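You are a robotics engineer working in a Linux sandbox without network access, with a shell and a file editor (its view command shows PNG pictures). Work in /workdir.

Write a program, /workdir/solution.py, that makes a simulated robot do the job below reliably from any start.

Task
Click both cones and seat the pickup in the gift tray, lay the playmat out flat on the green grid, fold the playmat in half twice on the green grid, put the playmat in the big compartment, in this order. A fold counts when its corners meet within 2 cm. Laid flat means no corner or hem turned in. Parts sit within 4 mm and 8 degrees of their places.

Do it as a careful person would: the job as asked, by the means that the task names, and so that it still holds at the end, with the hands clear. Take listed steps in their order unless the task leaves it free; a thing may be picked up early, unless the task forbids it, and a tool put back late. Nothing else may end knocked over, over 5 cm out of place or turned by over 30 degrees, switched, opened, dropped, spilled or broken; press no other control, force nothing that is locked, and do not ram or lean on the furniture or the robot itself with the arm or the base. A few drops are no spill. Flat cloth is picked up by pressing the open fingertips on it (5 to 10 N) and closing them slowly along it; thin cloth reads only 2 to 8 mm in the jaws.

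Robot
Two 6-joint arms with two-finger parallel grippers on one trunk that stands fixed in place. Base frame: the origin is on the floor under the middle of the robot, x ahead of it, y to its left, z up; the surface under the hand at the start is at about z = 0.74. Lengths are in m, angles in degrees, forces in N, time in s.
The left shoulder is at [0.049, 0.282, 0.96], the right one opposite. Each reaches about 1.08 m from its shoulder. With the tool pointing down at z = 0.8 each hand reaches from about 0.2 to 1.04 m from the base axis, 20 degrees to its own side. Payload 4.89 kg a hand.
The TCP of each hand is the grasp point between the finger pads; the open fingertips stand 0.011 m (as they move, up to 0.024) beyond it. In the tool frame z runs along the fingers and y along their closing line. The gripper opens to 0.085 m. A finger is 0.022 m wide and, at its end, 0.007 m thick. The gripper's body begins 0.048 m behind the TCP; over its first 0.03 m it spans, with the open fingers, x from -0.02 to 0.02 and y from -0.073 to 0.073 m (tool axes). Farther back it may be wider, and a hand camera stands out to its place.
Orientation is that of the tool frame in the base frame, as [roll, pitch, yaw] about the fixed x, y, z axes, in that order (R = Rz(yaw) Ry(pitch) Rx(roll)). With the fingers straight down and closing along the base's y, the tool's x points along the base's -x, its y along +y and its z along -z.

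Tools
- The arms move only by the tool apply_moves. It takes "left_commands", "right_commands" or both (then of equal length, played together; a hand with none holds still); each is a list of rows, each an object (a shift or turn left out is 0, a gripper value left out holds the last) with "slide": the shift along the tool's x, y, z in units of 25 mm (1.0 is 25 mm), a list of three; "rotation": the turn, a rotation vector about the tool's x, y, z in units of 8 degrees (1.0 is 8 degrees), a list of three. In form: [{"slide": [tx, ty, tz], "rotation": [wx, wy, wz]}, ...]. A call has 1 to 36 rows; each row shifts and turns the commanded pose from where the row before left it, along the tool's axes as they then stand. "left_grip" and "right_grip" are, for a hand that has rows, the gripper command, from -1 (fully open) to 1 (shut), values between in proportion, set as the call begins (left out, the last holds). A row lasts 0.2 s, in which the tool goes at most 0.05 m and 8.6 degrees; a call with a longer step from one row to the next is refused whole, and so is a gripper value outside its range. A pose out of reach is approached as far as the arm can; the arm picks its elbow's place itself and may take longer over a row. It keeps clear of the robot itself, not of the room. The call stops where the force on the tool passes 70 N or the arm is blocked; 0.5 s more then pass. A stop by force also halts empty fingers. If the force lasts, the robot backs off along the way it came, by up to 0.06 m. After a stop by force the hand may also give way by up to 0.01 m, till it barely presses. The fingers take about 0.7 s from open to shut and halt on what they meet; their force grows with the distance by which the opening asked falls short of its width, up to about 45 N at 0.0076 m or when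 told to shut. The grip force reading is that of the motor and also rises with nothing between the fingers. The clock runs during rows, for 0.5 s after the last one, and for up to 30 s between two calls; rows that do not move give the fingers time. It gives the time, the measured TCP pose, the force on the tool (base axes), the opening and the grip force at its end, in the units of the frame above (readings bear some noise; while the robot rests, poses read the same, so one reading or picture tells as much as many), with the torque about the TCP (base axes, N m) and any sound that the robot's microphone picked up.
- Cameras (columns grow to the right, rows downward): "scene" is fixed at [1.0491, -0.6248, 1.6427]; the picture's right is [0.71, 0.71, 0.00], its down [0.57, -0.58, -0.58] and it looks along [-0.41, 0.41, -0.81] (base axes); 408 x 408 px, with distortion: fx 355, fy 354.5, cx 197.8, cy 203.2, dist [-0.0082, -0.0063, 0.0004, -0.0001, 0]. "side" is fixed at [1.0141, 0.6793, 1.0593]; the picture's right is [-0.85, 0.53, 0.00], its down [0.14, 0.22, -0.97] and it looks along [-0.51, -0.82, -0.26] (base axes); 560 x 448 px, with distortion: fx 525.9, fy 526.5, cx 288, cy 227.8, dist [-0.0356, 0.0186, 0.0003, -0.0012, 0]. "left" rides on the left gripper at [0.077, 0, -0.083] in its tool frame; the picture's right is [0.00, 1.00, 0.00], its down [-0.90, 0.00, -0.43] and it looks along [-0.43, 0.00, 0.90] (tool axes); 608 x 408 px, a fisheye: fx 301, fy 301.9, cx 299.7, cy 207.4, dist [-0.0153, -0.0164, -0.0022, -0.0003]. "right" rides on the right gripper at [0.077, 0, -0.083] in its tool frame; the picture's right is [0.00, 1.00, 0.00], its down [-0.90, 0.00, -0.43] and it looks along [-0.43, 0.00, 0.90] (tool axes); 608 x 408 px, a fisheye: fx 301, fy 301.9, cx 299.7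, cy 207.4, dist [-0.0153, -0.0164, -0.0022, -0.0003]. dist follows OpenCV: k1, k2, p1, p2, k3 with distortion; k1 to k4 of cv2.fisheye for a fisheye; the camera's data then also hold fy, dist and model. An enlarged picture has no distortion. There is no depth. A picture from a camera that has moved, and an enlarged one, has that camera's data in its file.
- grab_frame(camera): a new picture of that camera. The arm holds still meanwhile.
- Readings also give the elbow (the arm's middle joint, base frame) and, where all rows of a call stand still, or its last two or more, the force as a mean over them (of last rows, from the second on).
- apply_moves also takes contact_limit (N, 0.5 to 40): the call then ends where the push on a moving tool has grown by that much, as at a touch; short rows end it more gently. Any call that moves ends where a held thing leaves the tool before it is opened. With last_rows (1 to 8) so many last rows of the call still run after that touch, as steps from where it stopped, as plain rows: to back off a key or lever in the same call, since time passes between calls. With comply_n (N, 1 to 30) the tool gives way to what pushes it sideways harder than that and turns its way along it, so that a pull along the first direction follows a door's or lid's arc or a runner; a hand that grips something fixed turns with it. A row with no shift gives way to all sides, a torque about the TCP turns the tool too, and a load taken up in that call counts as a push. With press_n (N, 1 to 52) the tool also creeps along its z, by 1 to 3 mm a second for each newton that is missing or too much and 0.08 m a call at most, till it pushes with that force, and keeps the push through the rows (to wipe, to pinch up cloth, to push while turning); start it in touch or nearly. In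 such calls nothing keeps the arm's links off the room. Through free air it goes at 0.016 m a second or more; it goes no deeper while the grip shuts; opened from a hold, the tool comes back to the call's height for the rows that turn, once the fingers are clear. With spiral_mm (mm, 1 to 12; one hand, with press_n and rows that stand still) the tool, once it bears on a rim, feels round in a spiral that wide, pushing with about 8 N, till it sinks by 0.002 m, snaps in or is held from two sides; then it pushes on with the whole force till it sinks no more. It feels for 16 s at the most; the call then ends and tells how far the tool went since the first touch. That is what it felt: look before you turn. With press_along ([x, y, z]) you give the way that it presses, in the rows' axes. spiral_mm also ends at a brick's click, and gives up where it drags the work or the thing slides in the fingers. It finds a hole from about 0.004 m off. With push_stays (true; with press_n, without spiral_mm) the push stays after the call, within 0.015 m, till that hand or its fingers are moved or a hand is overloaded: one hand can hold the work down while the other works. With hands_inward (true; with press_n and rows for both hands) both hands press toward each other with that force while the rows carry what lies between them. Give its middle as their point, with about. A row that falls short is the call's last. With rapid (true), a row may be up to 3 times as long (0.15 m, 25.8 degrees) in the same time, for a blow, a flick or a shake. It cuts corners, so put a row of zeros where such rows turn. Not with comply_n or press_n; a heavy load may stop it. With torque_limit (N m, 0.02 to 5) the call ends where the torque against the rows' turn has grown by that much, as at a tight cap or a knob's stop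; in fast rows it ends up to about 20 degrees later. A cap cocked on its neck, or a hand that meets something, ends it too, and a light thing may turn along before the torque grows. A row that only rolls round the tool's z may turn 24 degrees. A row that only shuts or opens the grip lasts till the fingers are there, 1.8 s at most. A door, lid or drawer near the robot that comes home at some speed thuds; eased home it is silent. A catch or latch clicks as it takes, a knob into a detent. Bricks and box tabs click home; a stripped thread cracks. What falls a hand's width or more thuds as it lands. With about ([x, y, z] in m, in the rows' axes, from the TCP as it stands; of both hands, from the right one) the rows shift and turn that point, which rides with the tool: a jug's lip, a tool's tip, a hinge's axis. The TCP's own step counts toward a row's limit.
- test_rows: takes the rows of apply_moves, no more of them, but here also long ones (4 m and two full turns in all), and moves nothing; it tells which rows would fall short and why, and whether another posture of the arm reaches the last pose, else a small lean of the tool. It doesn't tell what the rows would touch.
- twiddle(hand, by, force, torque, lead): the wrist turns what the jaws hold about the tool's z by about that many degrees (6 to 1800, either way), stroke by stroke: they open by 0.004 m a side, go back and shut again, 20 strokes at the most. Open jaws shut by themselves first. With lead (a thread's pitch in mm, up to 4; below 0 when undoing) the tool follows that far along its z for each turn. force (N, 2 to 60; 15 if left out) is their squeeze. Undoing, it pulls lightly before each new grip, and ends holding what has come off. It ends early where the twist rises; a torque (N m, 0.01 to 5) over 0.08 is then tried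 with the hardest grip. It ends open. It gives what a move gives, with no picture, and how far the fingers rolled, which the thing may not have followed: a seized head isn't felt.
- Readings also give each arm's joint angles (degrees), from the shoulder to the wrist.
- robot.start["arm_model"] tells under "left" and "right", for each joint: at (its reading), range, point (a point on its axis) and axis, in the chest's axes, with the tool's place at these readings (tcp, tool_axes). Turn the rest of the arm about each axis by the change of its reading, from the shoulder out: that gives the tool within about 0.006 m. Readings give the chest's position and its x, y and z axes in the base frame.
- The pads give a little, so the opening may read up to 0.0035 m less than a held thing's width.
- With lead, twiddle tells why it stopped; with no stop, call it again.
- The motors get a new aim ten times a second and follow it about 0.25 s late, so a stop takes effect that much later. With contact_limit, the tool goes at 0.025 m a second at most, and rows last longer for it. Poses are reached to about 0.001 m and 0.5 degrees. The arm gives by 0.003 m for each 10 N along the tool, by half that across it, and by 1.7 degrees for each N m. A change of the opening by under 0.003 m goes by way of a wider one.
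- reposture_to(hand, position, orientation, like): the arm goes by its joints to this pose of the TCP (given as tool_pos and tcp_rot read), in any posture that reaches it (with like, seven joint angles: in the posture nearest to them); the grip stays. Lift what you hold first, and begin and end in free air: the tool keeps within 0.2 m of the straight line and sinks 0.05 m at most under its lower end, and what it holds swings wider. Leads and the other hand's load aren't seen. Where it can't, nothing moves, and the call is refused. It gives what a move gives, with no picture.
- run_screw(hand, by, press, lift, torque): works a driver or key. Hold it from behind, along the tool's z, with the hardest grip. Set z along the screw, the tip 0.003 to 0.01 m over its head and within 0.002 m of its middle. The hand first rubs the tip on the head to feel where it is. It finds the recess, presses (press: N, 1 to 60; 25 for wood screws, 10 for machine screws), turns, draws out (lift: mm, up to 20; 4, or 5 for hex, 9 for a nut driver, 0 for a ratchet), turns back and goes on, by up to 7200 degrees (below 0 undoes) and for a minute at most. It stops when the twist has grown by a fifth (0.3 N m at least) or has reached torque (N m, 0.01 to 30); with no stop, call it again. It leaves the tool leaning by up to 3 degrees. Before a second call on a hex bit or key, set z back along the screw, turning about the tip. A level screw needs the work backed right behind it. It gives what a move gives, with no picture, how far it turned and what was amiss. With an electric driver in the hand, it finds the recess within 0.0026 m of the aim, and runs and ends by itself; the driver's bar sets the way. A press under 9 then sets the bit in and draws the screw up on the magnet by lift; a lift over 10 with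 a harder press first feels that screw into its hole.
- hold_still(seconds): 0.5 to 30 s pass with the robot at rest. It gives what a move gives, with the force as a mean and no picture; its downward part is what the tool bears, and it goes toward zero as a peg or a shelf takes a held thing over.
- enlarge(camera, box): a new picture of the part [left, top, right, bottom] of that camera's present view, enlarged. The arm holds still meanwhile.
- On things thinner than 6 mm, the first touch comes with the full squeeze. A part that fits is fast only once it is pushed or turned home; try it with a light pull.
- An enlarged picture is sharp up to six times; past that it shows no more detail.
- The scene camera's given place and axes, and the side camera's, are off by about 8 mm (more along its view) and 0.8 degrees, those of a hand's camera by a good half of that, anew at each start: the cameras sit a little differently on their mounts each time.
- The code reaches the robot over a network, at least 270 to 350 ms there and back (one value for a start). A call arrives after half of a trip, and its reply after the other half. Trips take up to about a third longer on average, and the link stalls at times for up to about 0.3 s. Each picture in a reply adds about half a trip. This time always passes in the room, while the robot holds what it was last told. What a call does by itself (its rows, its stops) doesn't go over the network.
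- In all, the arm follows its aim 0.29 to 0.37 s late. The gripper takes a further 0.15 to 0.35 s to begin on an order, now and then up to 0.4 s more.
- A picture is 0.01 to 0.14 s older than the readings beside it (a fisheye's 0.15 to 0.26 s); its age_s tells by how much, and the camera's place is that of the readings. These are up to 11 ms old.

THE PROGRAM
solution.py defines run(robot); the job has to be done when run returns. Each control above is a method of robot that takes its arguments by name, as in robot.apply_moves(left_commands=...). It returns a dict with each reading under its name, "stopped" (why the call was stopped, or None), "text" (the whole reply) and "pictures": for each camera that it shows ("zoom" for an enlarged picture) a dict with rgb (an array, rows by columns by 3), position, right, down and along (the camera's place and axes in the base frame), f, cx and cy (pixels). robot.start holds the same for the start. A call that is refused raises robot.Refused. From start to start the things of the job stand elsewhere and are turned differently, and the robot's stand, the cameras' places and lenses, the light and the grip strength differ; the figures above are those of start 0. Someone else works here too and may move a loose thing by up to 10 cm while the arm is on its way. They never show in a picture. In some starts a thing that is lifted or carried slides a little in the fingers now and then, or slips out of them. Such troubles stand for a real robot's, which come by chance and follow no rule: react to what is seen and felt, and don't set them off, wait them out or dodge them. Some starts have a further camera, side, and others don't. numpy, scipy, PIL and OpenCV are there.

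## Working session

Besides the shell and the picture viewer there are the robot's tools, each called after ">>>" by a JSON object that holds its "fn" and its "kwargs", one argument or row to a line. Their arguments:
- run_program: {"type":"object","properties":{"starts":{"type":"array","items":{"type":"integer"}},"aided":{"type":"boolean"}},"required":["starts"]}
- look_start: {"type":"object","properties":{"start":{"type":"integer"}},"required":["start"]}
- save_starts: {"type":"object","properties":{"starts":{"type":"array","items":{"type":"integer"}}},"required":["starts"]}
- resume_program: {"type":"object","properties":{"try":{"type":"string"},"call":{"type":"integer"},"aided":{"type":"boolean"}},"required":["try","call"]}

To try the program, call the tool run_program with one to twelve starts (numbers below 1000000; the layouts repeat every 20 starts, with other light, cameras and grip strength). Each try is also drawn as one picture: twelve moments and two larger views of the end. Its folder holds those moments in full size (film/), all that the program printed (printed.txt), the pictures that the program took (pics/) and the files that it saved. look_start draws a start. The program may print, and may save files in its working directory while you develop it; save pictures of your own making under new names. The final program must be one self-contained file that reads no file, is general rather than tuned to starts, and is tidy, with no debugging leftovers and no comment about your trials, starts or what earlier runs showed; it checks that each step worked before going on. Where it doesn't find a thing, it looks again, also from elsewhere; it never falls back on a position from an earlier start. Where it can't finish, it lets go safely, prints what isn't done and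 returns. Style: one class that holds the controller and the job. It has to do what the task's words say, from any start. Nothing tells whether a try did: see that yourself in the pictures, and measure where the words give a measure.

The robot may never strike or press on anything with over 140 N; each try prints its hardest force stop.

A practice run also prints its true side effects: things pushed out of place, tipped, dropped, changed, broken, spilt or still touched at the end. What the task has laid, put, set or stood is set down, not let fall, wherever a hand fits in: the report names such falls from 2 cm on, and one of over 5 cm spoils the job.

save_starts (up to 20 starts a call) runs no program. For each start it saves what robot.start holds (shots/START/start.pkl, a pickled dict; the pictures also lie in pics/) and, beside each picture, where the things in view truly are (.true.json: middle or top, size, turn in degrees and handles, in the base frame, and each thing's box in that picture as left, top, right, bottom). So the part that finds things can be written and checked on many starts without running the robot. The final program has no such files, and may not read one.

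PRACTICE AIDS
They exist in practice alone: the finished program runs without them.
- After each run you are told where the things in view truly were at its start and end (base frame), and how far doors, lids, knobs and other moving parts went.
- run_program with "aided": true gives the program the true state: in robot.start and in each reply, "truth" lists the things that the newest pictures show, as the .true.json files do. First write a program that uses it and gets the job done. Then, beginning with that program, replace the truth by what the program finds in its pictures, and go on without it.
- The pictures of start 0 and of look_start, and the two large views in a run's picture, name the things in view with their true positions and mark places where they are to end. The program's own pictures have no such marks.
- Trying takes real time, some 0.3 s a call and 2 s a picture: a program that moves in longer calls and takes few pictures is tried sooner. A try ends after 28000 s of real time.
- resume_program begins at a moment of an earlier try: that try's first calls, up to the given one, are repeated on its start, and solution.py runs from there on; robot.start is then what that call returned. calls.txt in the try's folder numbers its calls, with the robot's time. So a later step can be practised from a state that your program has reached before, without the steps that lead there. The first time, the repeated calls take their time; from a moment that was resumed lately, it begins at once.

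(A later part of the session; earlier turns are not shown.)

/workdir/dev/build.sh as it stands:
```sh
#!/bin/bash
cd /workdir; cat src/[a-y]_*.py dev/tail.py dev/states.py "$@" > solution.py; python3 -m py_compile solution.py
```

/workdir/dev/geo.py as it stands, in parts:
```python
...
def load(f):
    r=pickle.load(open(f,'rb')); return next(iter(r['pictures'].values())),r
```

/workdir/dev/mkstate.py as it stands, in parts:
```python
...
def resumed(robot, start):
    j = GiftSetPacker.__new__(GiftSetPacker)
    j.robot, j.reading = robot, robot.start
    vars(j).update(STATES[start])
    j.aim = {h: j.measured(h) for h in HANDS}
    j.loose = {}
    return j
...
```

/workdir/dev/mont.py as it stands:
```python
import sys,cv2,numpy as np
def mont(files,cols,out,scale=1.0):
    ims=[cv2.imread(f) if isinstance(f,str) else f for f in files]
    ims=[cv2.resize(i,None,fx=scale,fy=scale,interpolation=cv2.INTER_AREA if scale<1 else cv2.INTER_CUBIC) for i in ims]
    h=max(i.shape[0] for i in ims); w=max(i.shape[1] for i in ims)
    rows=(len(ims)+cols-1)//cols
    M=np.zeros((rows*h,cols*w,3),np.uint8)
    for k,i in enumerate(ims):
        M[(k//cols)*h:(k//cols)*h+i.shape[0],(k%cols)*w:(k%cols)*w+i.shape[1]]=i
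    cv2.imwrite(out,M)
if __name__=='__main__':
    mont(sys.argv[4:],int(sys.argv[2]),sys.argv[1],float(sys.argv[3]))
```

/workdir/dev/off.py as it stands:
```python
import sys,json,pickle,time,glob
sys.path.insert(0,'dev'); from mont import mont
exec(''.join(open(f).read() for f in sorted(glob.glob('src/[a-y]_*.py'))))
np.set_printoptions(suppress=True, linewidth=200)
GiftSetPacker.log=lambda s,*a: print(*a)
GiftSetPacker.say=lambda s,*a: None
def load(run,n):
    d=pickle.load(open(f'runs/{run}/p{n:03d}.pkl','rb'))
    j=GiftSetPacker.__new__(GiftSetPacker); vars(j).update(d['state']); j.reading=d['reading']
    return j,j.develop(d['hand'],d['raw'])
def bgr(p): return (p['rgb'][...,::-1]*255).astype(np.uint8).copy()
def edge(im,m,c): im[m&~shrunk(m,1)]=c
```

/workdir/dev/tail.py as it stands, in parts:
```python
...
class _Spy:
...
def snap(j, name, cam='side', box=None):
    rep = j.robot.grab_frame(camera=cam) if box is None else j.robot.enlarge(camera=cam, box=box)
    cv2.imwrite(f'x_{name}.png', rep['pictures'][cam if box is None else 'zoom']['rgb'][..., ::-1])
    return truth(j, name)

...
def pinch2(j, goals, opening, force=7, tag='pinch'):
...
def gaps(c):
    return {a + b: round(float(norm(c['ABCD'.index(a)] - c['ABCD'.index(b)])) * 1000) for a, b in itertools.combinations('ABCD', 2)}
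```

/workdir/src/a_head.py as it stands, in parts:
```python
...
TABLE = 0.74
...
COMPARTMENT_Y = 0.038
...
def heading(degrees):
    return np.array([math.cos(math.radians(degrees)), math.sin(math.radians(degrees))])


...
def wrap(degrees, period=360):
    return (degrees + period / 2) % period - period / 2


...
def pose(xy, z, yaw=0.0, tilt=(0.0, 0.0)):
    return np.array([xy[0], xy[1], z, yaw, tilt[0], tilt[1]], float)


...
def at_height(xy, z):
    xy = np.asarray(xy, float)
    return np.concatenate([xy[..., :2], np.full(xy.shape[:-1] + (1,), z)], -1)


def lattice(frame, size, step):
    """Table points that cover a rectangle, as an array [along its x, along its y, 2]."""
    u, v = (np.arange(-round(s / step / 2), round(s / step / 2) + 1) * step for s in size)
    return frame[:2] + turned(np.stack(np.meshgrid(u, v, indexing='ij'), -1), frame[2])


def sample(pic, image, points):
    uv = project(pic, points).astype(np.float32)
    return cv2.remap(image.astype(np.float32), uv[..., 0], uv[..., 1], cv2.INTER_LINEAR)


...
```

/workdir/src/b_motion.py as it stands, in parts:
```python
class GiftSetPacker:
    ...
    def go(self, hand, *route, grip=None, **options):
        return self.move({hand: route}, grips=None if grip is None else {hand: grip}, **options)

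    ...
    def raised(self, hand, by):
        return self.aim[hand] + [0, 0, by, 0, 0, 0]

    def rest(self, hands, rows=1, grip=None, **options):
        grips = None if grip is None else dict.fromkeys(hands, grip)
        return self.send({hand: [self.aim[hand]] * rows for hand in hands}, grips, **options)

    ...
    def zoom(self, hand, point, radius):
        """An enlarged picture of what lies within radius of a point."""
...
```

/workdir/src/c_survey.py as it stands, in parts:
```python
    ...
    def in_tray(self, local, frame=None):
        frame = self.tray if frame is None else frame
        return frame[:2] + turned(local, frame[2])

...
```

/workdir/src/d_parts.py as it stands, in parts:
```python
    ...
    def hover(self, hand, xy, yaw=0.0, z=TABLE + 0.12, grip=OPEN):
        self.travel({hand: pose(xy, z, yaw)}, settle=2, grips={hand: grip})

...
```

View /workdir/view/m.png

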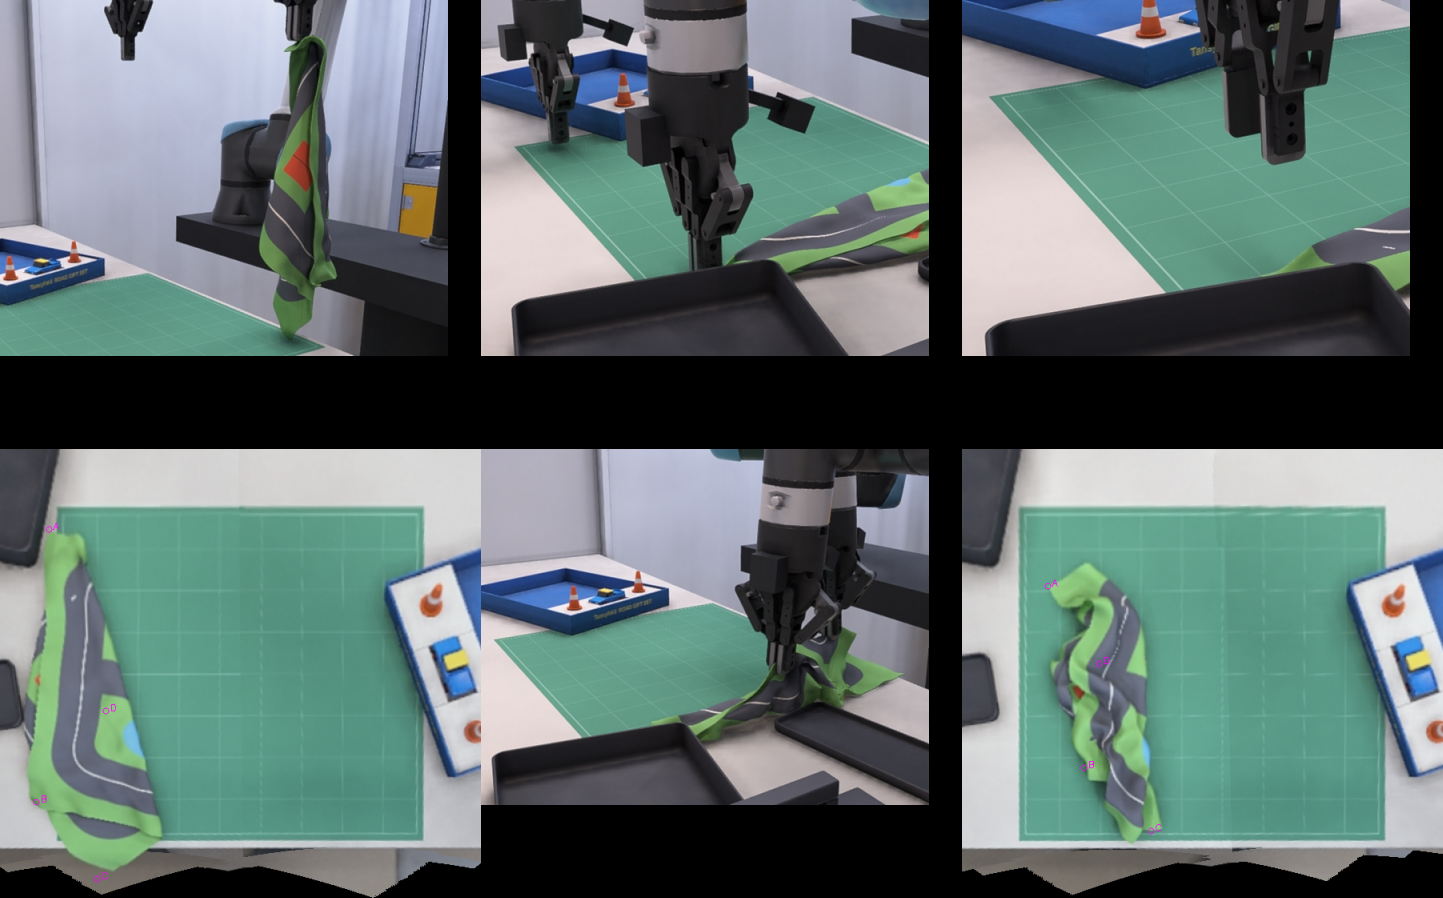

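```bash
cd /workdir; tail -3 runs/026_start0/calls.txt; cat > dev/e23.py <<'EOF'
def run(robot):
    j = resumed(_Spy(robot), 0)
    x, y = j.grid[:2]
    h = 'right'
    pinch2(j, {h: (0.703, -0.105, 90)}, 0.05, force=10)
    at = j.aim[h][:2].copy()
    j.go(h, pose(at + [-0.02, 0], TABLE + 0.1, 90), pose(at + [-0.08, 0], TABLE + 0.24, 90), speed=0.1)
    print(gaps(snap(j, 'p0', 'side', [150, 120, 380, 350])))
    snap(j, 'p1', 'scene', [100, 80, 300, 280])
    c = j.in_tray((0, COMPARTMENT_Y)); way = wrap(j.tray[2], 180); u = heading(way)
    j.go(h, pose(c - 0.085 * u, TABLE + 0.24, way + 90), speed=0.15)
    j.go(h, *[pose(c + s * u, TABLE + 0.004 + z, way + 90) for s, z in [(-0.085, 0.17), (-0.06, 0.145), (-0.01, 0.105), (0.045, 0.06), (0.072, 0.038)]], speed=0.1)
    snap(j, 'p2', 'scene', [30, 130, 190, 290])
    j.rest([h], grip=0.035)
    j.go(h, j.raised(h, 0.1))
    print(gaps(snap(j, 'p3', 'scene', [30, 130, 190, 290])))
    j.hover(h, c + [-0.03, 0], 0, TABLE + 0.22)
    pic = j.zoom(h, at_height(c, TABLE), 0.17)
    cv2.imwrite(f'x_p4.png', (pic['rgb'][..., ::-1] * 255).astype(np.uint8))
EOF
dev/build.sh dev/e23.py; python3 - <<'EOF'
import json,glob
for s in range(20):
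    t={}
    for f in glob.glob(f'shots/{s}/**/*.true.json',recursive=True):
        d=json.load(open(f))
        for x in (d if isinstance(d,list) else d.get('things',d)):
            t[x['name']]=x
    g=t['green grid']; gt=t['gift tray']; c=t.get('big compartment',{}); m=t.get('mat tray',{})
    def p(x):
        for k in ('centre','middle','top'):
            if k in x: return [round(v,3) for v in x[k][:2]]
    print(s,'grid',p(g),'tray',p(gt),{k:v for k,v in gt.items() if 'turn' in k or 'yaw' in k},'comp',p(c),'mattray',p(m),{k:v for k,v in m.items() if 'turn' in k or 'yaw' in k}, 'toy',p(t.get('toy tray',{})))
EOF
```

```text
148 296.6 s apply_moves
149 297.0 s grab_frame
150 297.5 s grab_frame
0 grid [0.6, -0.09] tray [0.636, -0.456] {'yaw': -161.0} comp [0.648, -0.492] mattray [0.841, 0.243] {'yaw': -101.0} toy [0.559, 0.29]
1 grid [0.7, -0.09] tray [0.74, -0.462] {'yaw': -163.0} comp [0.751, -0.499] mattray [0.842, 0.223] {'yaw': -106.0} toy [0.662, 0.254]
2 grid [0.6, -0.09] tray [0.625, -0.431] {'yaw': -109.0} comp [0.661, -0.443] mattray [0.831, 0.218] {'yaw': -91.0} toy [0.565, 0.162]
3 grid [0.7, 0.01] tray [0.718, -0.3] {'yaw': 165.0} comp [0.708, -0.337] mattray [0.832, 0.339] {'yaw': -85.0} toy [0.642, 0.395]
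4 grid [0.6, 0.01] tray [0.599, -0.481] {'yaw': -149.0} comp [0.619, -0.514] mattray [0.779, 0.33] {'yaw': -90.0} toy [0.507, 0.379]
5 grid [0.55, 0.01] tray [0.533, -0.251] {'yaw': 43.0} comp [0.507, -0.223] mattray [0.744, 0.288] {'yaw': -125.0} toy [0.496, 0.355]
6 grid [0.65, -0.04] tray [0.682, -0.251] {'yaw': -31.0} comp [0.702, -0.218] mattray [0.856, 0.275] {'yaw': -96.0} toy [0.601, 0.331]
7 grid [0.65, -0.14] tray [0.651, -0.385] {'yaw': 20.0} comp [0.638, -0.349] mattray [0.863, 0.145] {'yaw': -110.0} toy [0.64, 0.241]
8 grid [0.6, -0.09] tray [0.597, -0.211] {'yaw': -105.0} comp [0.634, -0.221] mattray [0.818, 0.237] {'yaw': -83.0} toy [0.593, 0.247]
9 grid [0.55, -0.04] tray [0.599, -0.516] {'yaw': -143.0} comp [0.622, -0.546] mattray [0.779, 0.263] {'yaw': -61.0} toy [0.524, 0.281]
10 grid [0.65, 0.01] tray [0.651, -0.315] {'yaw': -24.0} comp [0.666, -0.28] mattray [0.862, 0.279] {'yaw': -74.0} toy [0.604, 0.321]
11 grid [0.7, -0.04] tray [0.643, -0.152] {'yaw': 164.0} comp [0.633, -0.189] mattray [0.921, 0.226] {'yaw': -109.0} toy [0.683, 0.326]
12 grid [0.55, 0.01] tray [0.577, -0.056] {'yaw': -171.0} comp [0.584, -0.094] mattray [0.706, 0.32] {'yaw': -99.0} toy [0.522, 0.356]
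13 grid [0.6, -0.14] tray [0.679, -0.476] {'yaw': -108.0} comp [0.715, -0.488] mattray [0.748, 0.148] {'yaw': -99.0} toy [0.544, 0.163]
14 grid [0.7, 0.01] tray [0.649, -0.231] {'yaw': 6.0} comp [0.645, -0.193] mattray [0.913, 0.327] {'yaw': -79.0} toy [0.636, 0.254]
15 grid [0.65, 0.06] tray [0.613, -0.143] {'yaw': 7.0} comp [0.609, -0.105] mattray [0.794, 0.363] {'yaw': -74.0} toy [0.61, 0.4]
16 grid [0.65, 0.01] tray [0.657, -0.196] {'yaw': -171.0} comp [0.663, -0.234] mattray [0.886, 0.288] {'yaw': -73.0} toy [0.628, 0.345]
17 grid [0.7, -0.04] tray [0.789, -0.392] {'yaw': -103.0} comp [0.827, -0.401] mattray [0.851, 0.226] {'yaw': -75.0} toy [0.67, 0.307]
18 grid [0.55, -0.09] tray [0.571, -0.51] {'yaw': -77.0} comp [0.608, -0.501] mattray [0.717, 0.19] {'yaw': -76.0} toy [0.498, 0.282]
19 grid [0.7, -0.09] tray [0.73, -0.484] {'yaw': -173.0} comp [0.734, -0.523] mattray [0.887, 0.208] {'yaw': -116.0} toy [0.673, 0.295]
```

>>> {"fn": "resume_program", "kwargs": {
  "try": "026_start0",
  "call": 150,
  "aided": true
}}

```text
start 0: the program ran to its end; ended at 333 s after 15 calls; force stops 0; side effects: none; picture: runs/028_start0/film.png
truly, at the start (base frame, m): gift tray middle [0.636, -0.456, 0.76], turned -161.0 degrees; mini pickup middle [0.458, 0.245, 0.753], turned -110.0 degrees; traffic cone middle [0.635, -0.048, 0.76], turned 138.0 degrees; traffic cone middle [0.498, 0.142, 0.76], turned -6.0 degrees; playmat middle [0.842, 0.239, 0.76], its own corners [[0.79, 0.345, 0.745], [0.774, 0.167, 0.746], [0.895, 0.133, 0.778], [0.919, 0.321, 0.745]], 29% lying open; green grid top [0.6, -0.09, 0.74], turned 90.0 degrees; big compartment top [0.648, -0.492, 0.744], turned -161.0 degrees; toy tray middle [0.559, 0.29, 0.746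], turned -81.0 degrees; mat tray middle [0.841, 0.243, 0.757], turned -101.0 degrees; red plug middle [0.545, 0.483, 0.746], turned 0.0 degrees; green plug middle [0.595, 0.508, 0.746], turned 0.0 degrees; yellow plug middle [0.445, 0.478, 0.746], turned 0.0 degrees; supply switch middle [0.74, 0.57, 0.815], turned to -12.0 degrees (shut -12.0, open 12.0); black plug middle [0.495, 0.525, 0.746], turned 0.0 degrees
truly, at the end (base frame, m): gift tray middle [0.635, -0.456, 0.76], turned -160.0 degrees; mini pickup middle [0.599, -0.348, 0.775], turned -161.0 degrees; traffic cone middle [0.523, -0.375, 0.79], turned 138.0 degrees; traffic cone middle [0.67, -0.322, 0.79], turned -8.0 degrees; playmat middle [0.665, -0.488, 0.753], its own corners [[0.571, -0.431, 0.745], [0.594, -0.43, 0.745], [0.557, -0.439, 0.745], [0.586, -0.458, 0.751]], 27% lying open; green grid top [0.6, -0.09, 0.74], turned 90.0 degrees; big compartment top [0.648, -0.492, 0.744], turned -160.0 degrees; yellow plug middle [0.445, 0.478, 0.746], turned 0.0 degrees; black plug middle [0.495, 0.525, 0.746], turned 0.0 degrees; red plug middle [0.545, 0.483, 0.746], turned 0.0 degrees; green plug middle [0.595, 0.508, 0.746], turned 0.0 degrees; toy tray middle [0.559, 0.29, 0.746], turned -81.0 degrees; supply switch middle [0.74, 0.57, 0.815], turned to -12.0 degrees (shut -12.0, open 12.0)
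truly, parts that move: supply switch turns from -12 (shut) to 12 (open) degrees: -12 at the start, -12 to -12 on the way, -12 at the end
307.8 pinch pressed right [0.7021, -0.1082, 0.7629, 90.2, -0.0028, 0.8] F [-1.3, -2.0, 12.2] w 0.0509 gf 3.4 []
310.0 pinch shut right [0.7034, -0.1069, 0.7672, 90.3003, 0.0984, 0.3005] F [1.3, 0.9, 10.9] w 0.0031 gf 44.8 []
313.4 call 6 pic 0 p0 {'top_z': 0.978, 'own_corners': [[0.628, -0.035, 0.827], [0.633, -0.039, 0.846], [0.592, -0.029, 0.822], [0.598, -0.057, 0.832]], 'lies_open': 0.09}
{'AB': 20, 'AC': 37, 'AD': 38, 'BC': 49, 'BD': 42, 'CD': 30}
313.4 call 7 pic 0 p1 {'top_z': 0.978, 'own_corners': [[0.629, -0.035, 0.827], [0.633, -0.039, 0.846], [0.594, -0.028, 0.822], [0.599, -0.057, 0.832]], 'lies_open': 0.09}
322.4 call 10 pic 0 p2 {'top_z': 0.78, 'own_corners': [[0.57, -0.431, 0.745], [0.594, -0.43, 0.745], [0.556, -0.439, 0.745], [0.586, -0.458, 0.751]], 'lies_open': 0.25}
326.2 call 13 pic 0 p3 {'top_z': 0.771, 'own_corners': [[0.571, -0.431, 0.745], [0.594, -0.43, 0.745], [0.557, -0.439, 0.745], [0.586, -0.458, 0.751]], 'lies_open': 0.27}
{'AB': 23, 'AC': 16, 'AD': 31, 'BC': 38, 'BD': 30, 'CD': 35}
```

```bash
cd /workdir; python3 dev/mont.py view/m.png 3 0.8 runs/028_start0/x_p*.png
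```

```text
(no output)
```

View /workdir/view/m.png

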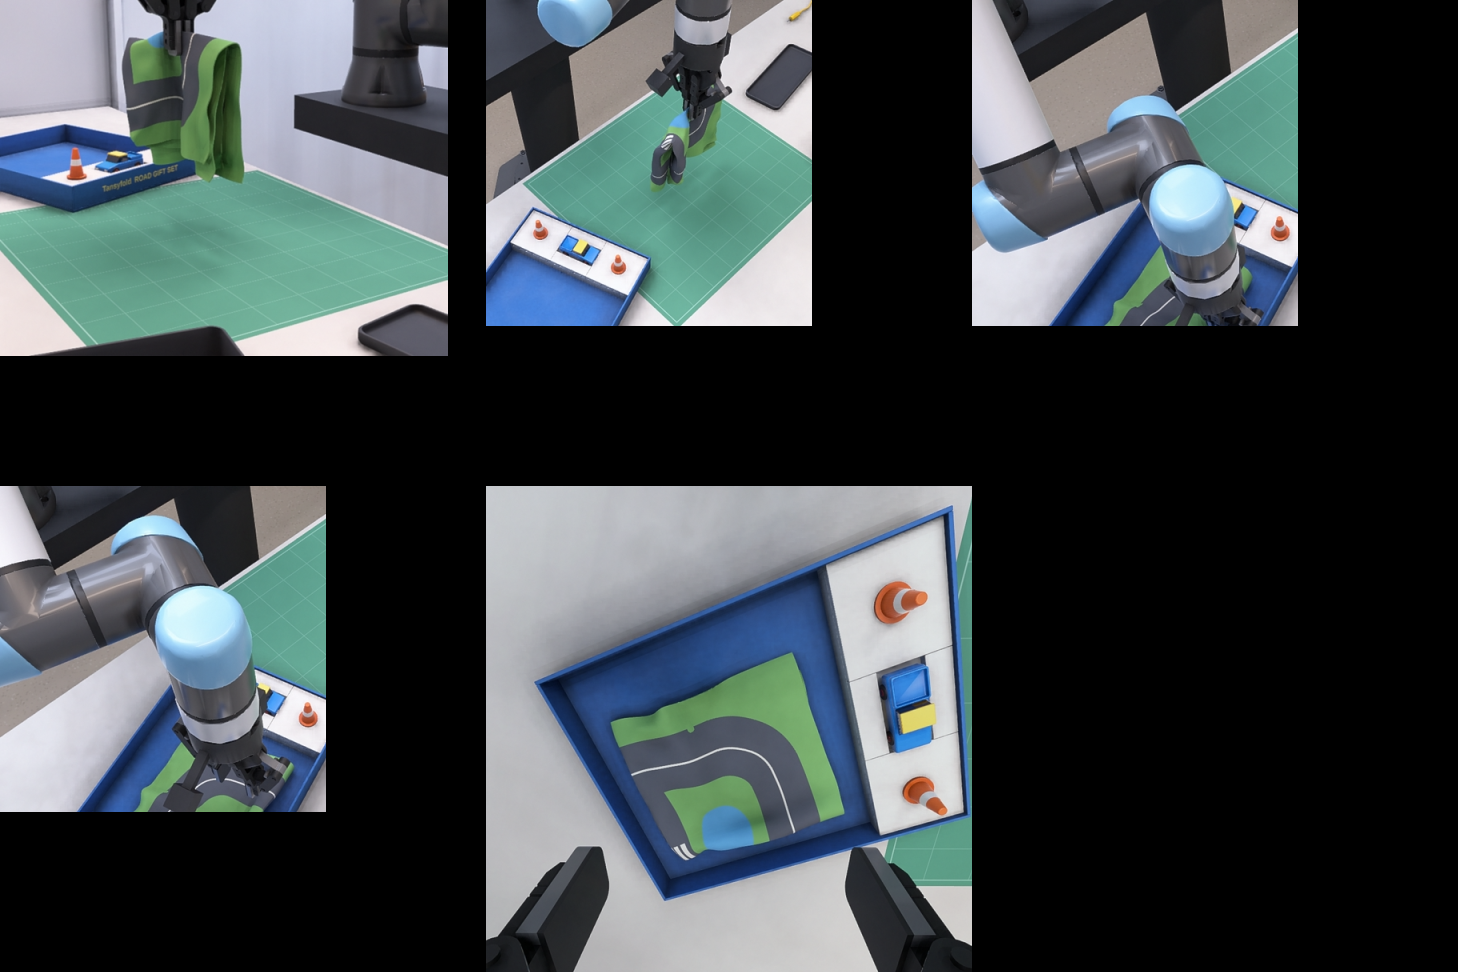

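```bash
cd /workdir
cat > dev/t8.py <<'EOF'
exec(open('dev/off.py').read())
ims=[]
for run,ns in [('021_start0',(1,2)),('025_start0',(1,2)),('020_start0',(1,2))]:
    j,p=load(run,ns[0]); _,q=load(run,ns[1])
    pts=at_height(lattice(np.r_[j.grid[:2],0],(0.56,0.6),0.001),TABLE+0.002)
    for pic in (p,q):
        rgb=sample(pic,pic['rgb'],pts); hsv=cv2.cvtColor(rgb,cv2.COLOR_RGB2HSV)
        ims.append((rgb[::-1,::-1,::-1]*255).astype(np.uint8))
    if run.startswith('021'):
        road=(hsv[...,0]>190)&(hsv[...,0]<270)&(hsv[...,2]<0.7)
        for row in (280,200):
            print(np.round(hsv[row,120:200:3],2).tolist())
mont(ims,2,'view/m.png',1)
EOF
python3 dev/t8.py
```

```text
[[163.27999877929688, 0.38999998569488525, 0.6800000071525574], [162.6300048828125, 0.3799999952316284, 0.699999988079071], [162.30999755859375, 0.38999998569488525, 0.7099999785423279], [163.07000732421875, 0.38999998569488525, 0.7099999785423279], [162.3000030517578, 0.38999998569488525, 0.7200000286102295], [161.85000610351562, 0.38999998569488525, 0.7300000190734863], [162.16000366210938, 0.3799999952316284, 0.7099999785423279], [161.2899932861328, 0.38999998569488525, 0.699999988079071], [138.3300018310547, 0.3400000035762787, 0.7699999809265137], [111.16999816894531, 0.3400000035762787, 0.8600000143051147], [109.33999633789062, 0.3499999940395355, 0.8500000238418579], [109.5999984741211, 0.36000001430511475, 0.8600000143051147], [108.83999633789062, 0.36000001430511475, 0.8500000238418579], [108.66000366210938, 0.36000001430511475, 0.8399999737739563], [109.16000366210938, 0.36000001430511475, 0.8500000238418579], [111.16000366210938, 0.3199999928474426, 0.8500000238418579], [139.10000610351562, 0.1899999976158142, 0.6000000238418579], [218.9499969482422, 0.17000000178813934, 0.5199999809265137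], [224.8000030517578, 0.18000000715255737, 0.5299999713897705], [224.64999389648438, 0.18000000715255737, 0.5299999713897705], [224.44000244140625, 0.18000000715255737, 0.5299999713897705], [224.5800018310547, 0.18000000715255737, 0.5299999713897705], [226.22000122070312, 0.17000000178813934, 0.5299999713897705], [228.97000122070312, 0.18000000715255737, 0.5299999713897705], [226.3699951171875, 0.15000000596046448, 0.550000011920929], [219.27000427246094, 0.07999999821186066, 0.8199999928474426], [225.2100067138672, 0.1599999964237213, 0.5299999713897705]]
[[162.47000122070312, 0.4099999964237213, 0.699999988079071], [162.99000549316406, 0.4099999964237213, 0.6899999976158142], [162.4600067138672, 0.41999998688697815, 0.699999988079071], [162.5500030517578, 0.41999998688697815, 0.699999988079071], [162.9600067138672, 0.41999998688697815, 0.699999988079071], [163.0, 0.4099999964237213, 0.699999988079071], [162.55999755859375, 0.41999998688697815, 0.699999988079071], [162.77000427246094, 0.41999998688697815, 0.699999988079071], [161.9600067138672, 0.41999998688697815, 0.6899999976158142], [161.82000732421875, 0.41999998688697815, 0.6700000166893005], [150.25999450683594, 0.4099999964237213, 0.6399999856948853], [116.95999908447266, 0.3100000023841858, 0.8700000047683716], [110.7300033569336, 0.3499999940395355, 0.8700000047683716], [110.52999877929688, 0.36000001430511475, 0.8799999952316284], [109.58999633789062, 0.3499999940395355, 0.8700000047683716], [109.66000366210938, 0.3499999940395355, 0.8700000047683716], [110.20999908447266, 0.3499999940395355, 0.8700000047683716], [110.48999786376953, 0.3499999940395355, 0.8700000047683716], [116.18000030517578, 0.25999999046325684, 0.8100000023841858], [195.11000061035156, 0.1599999964237213, 0.5], [226.32000732421875, 0.18000000715255737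, 0.5600000023841858], [226.67999267578125, 0.18000000715255737, 0.5600000023841858], [227.8300018310547, 0.18000000715255737, 0.550000011920929], [225.44000244140625, 0.18000000715255737, 0.5600000023841858], [224.05999755859375, 0.18000000715255737, 0.5600000023841858], [225.66000366210938, 0.18000000715255737, 0.5600000023841858], [225.63999938964844, 0.18000000715255737, 0.550000011920929]]
```

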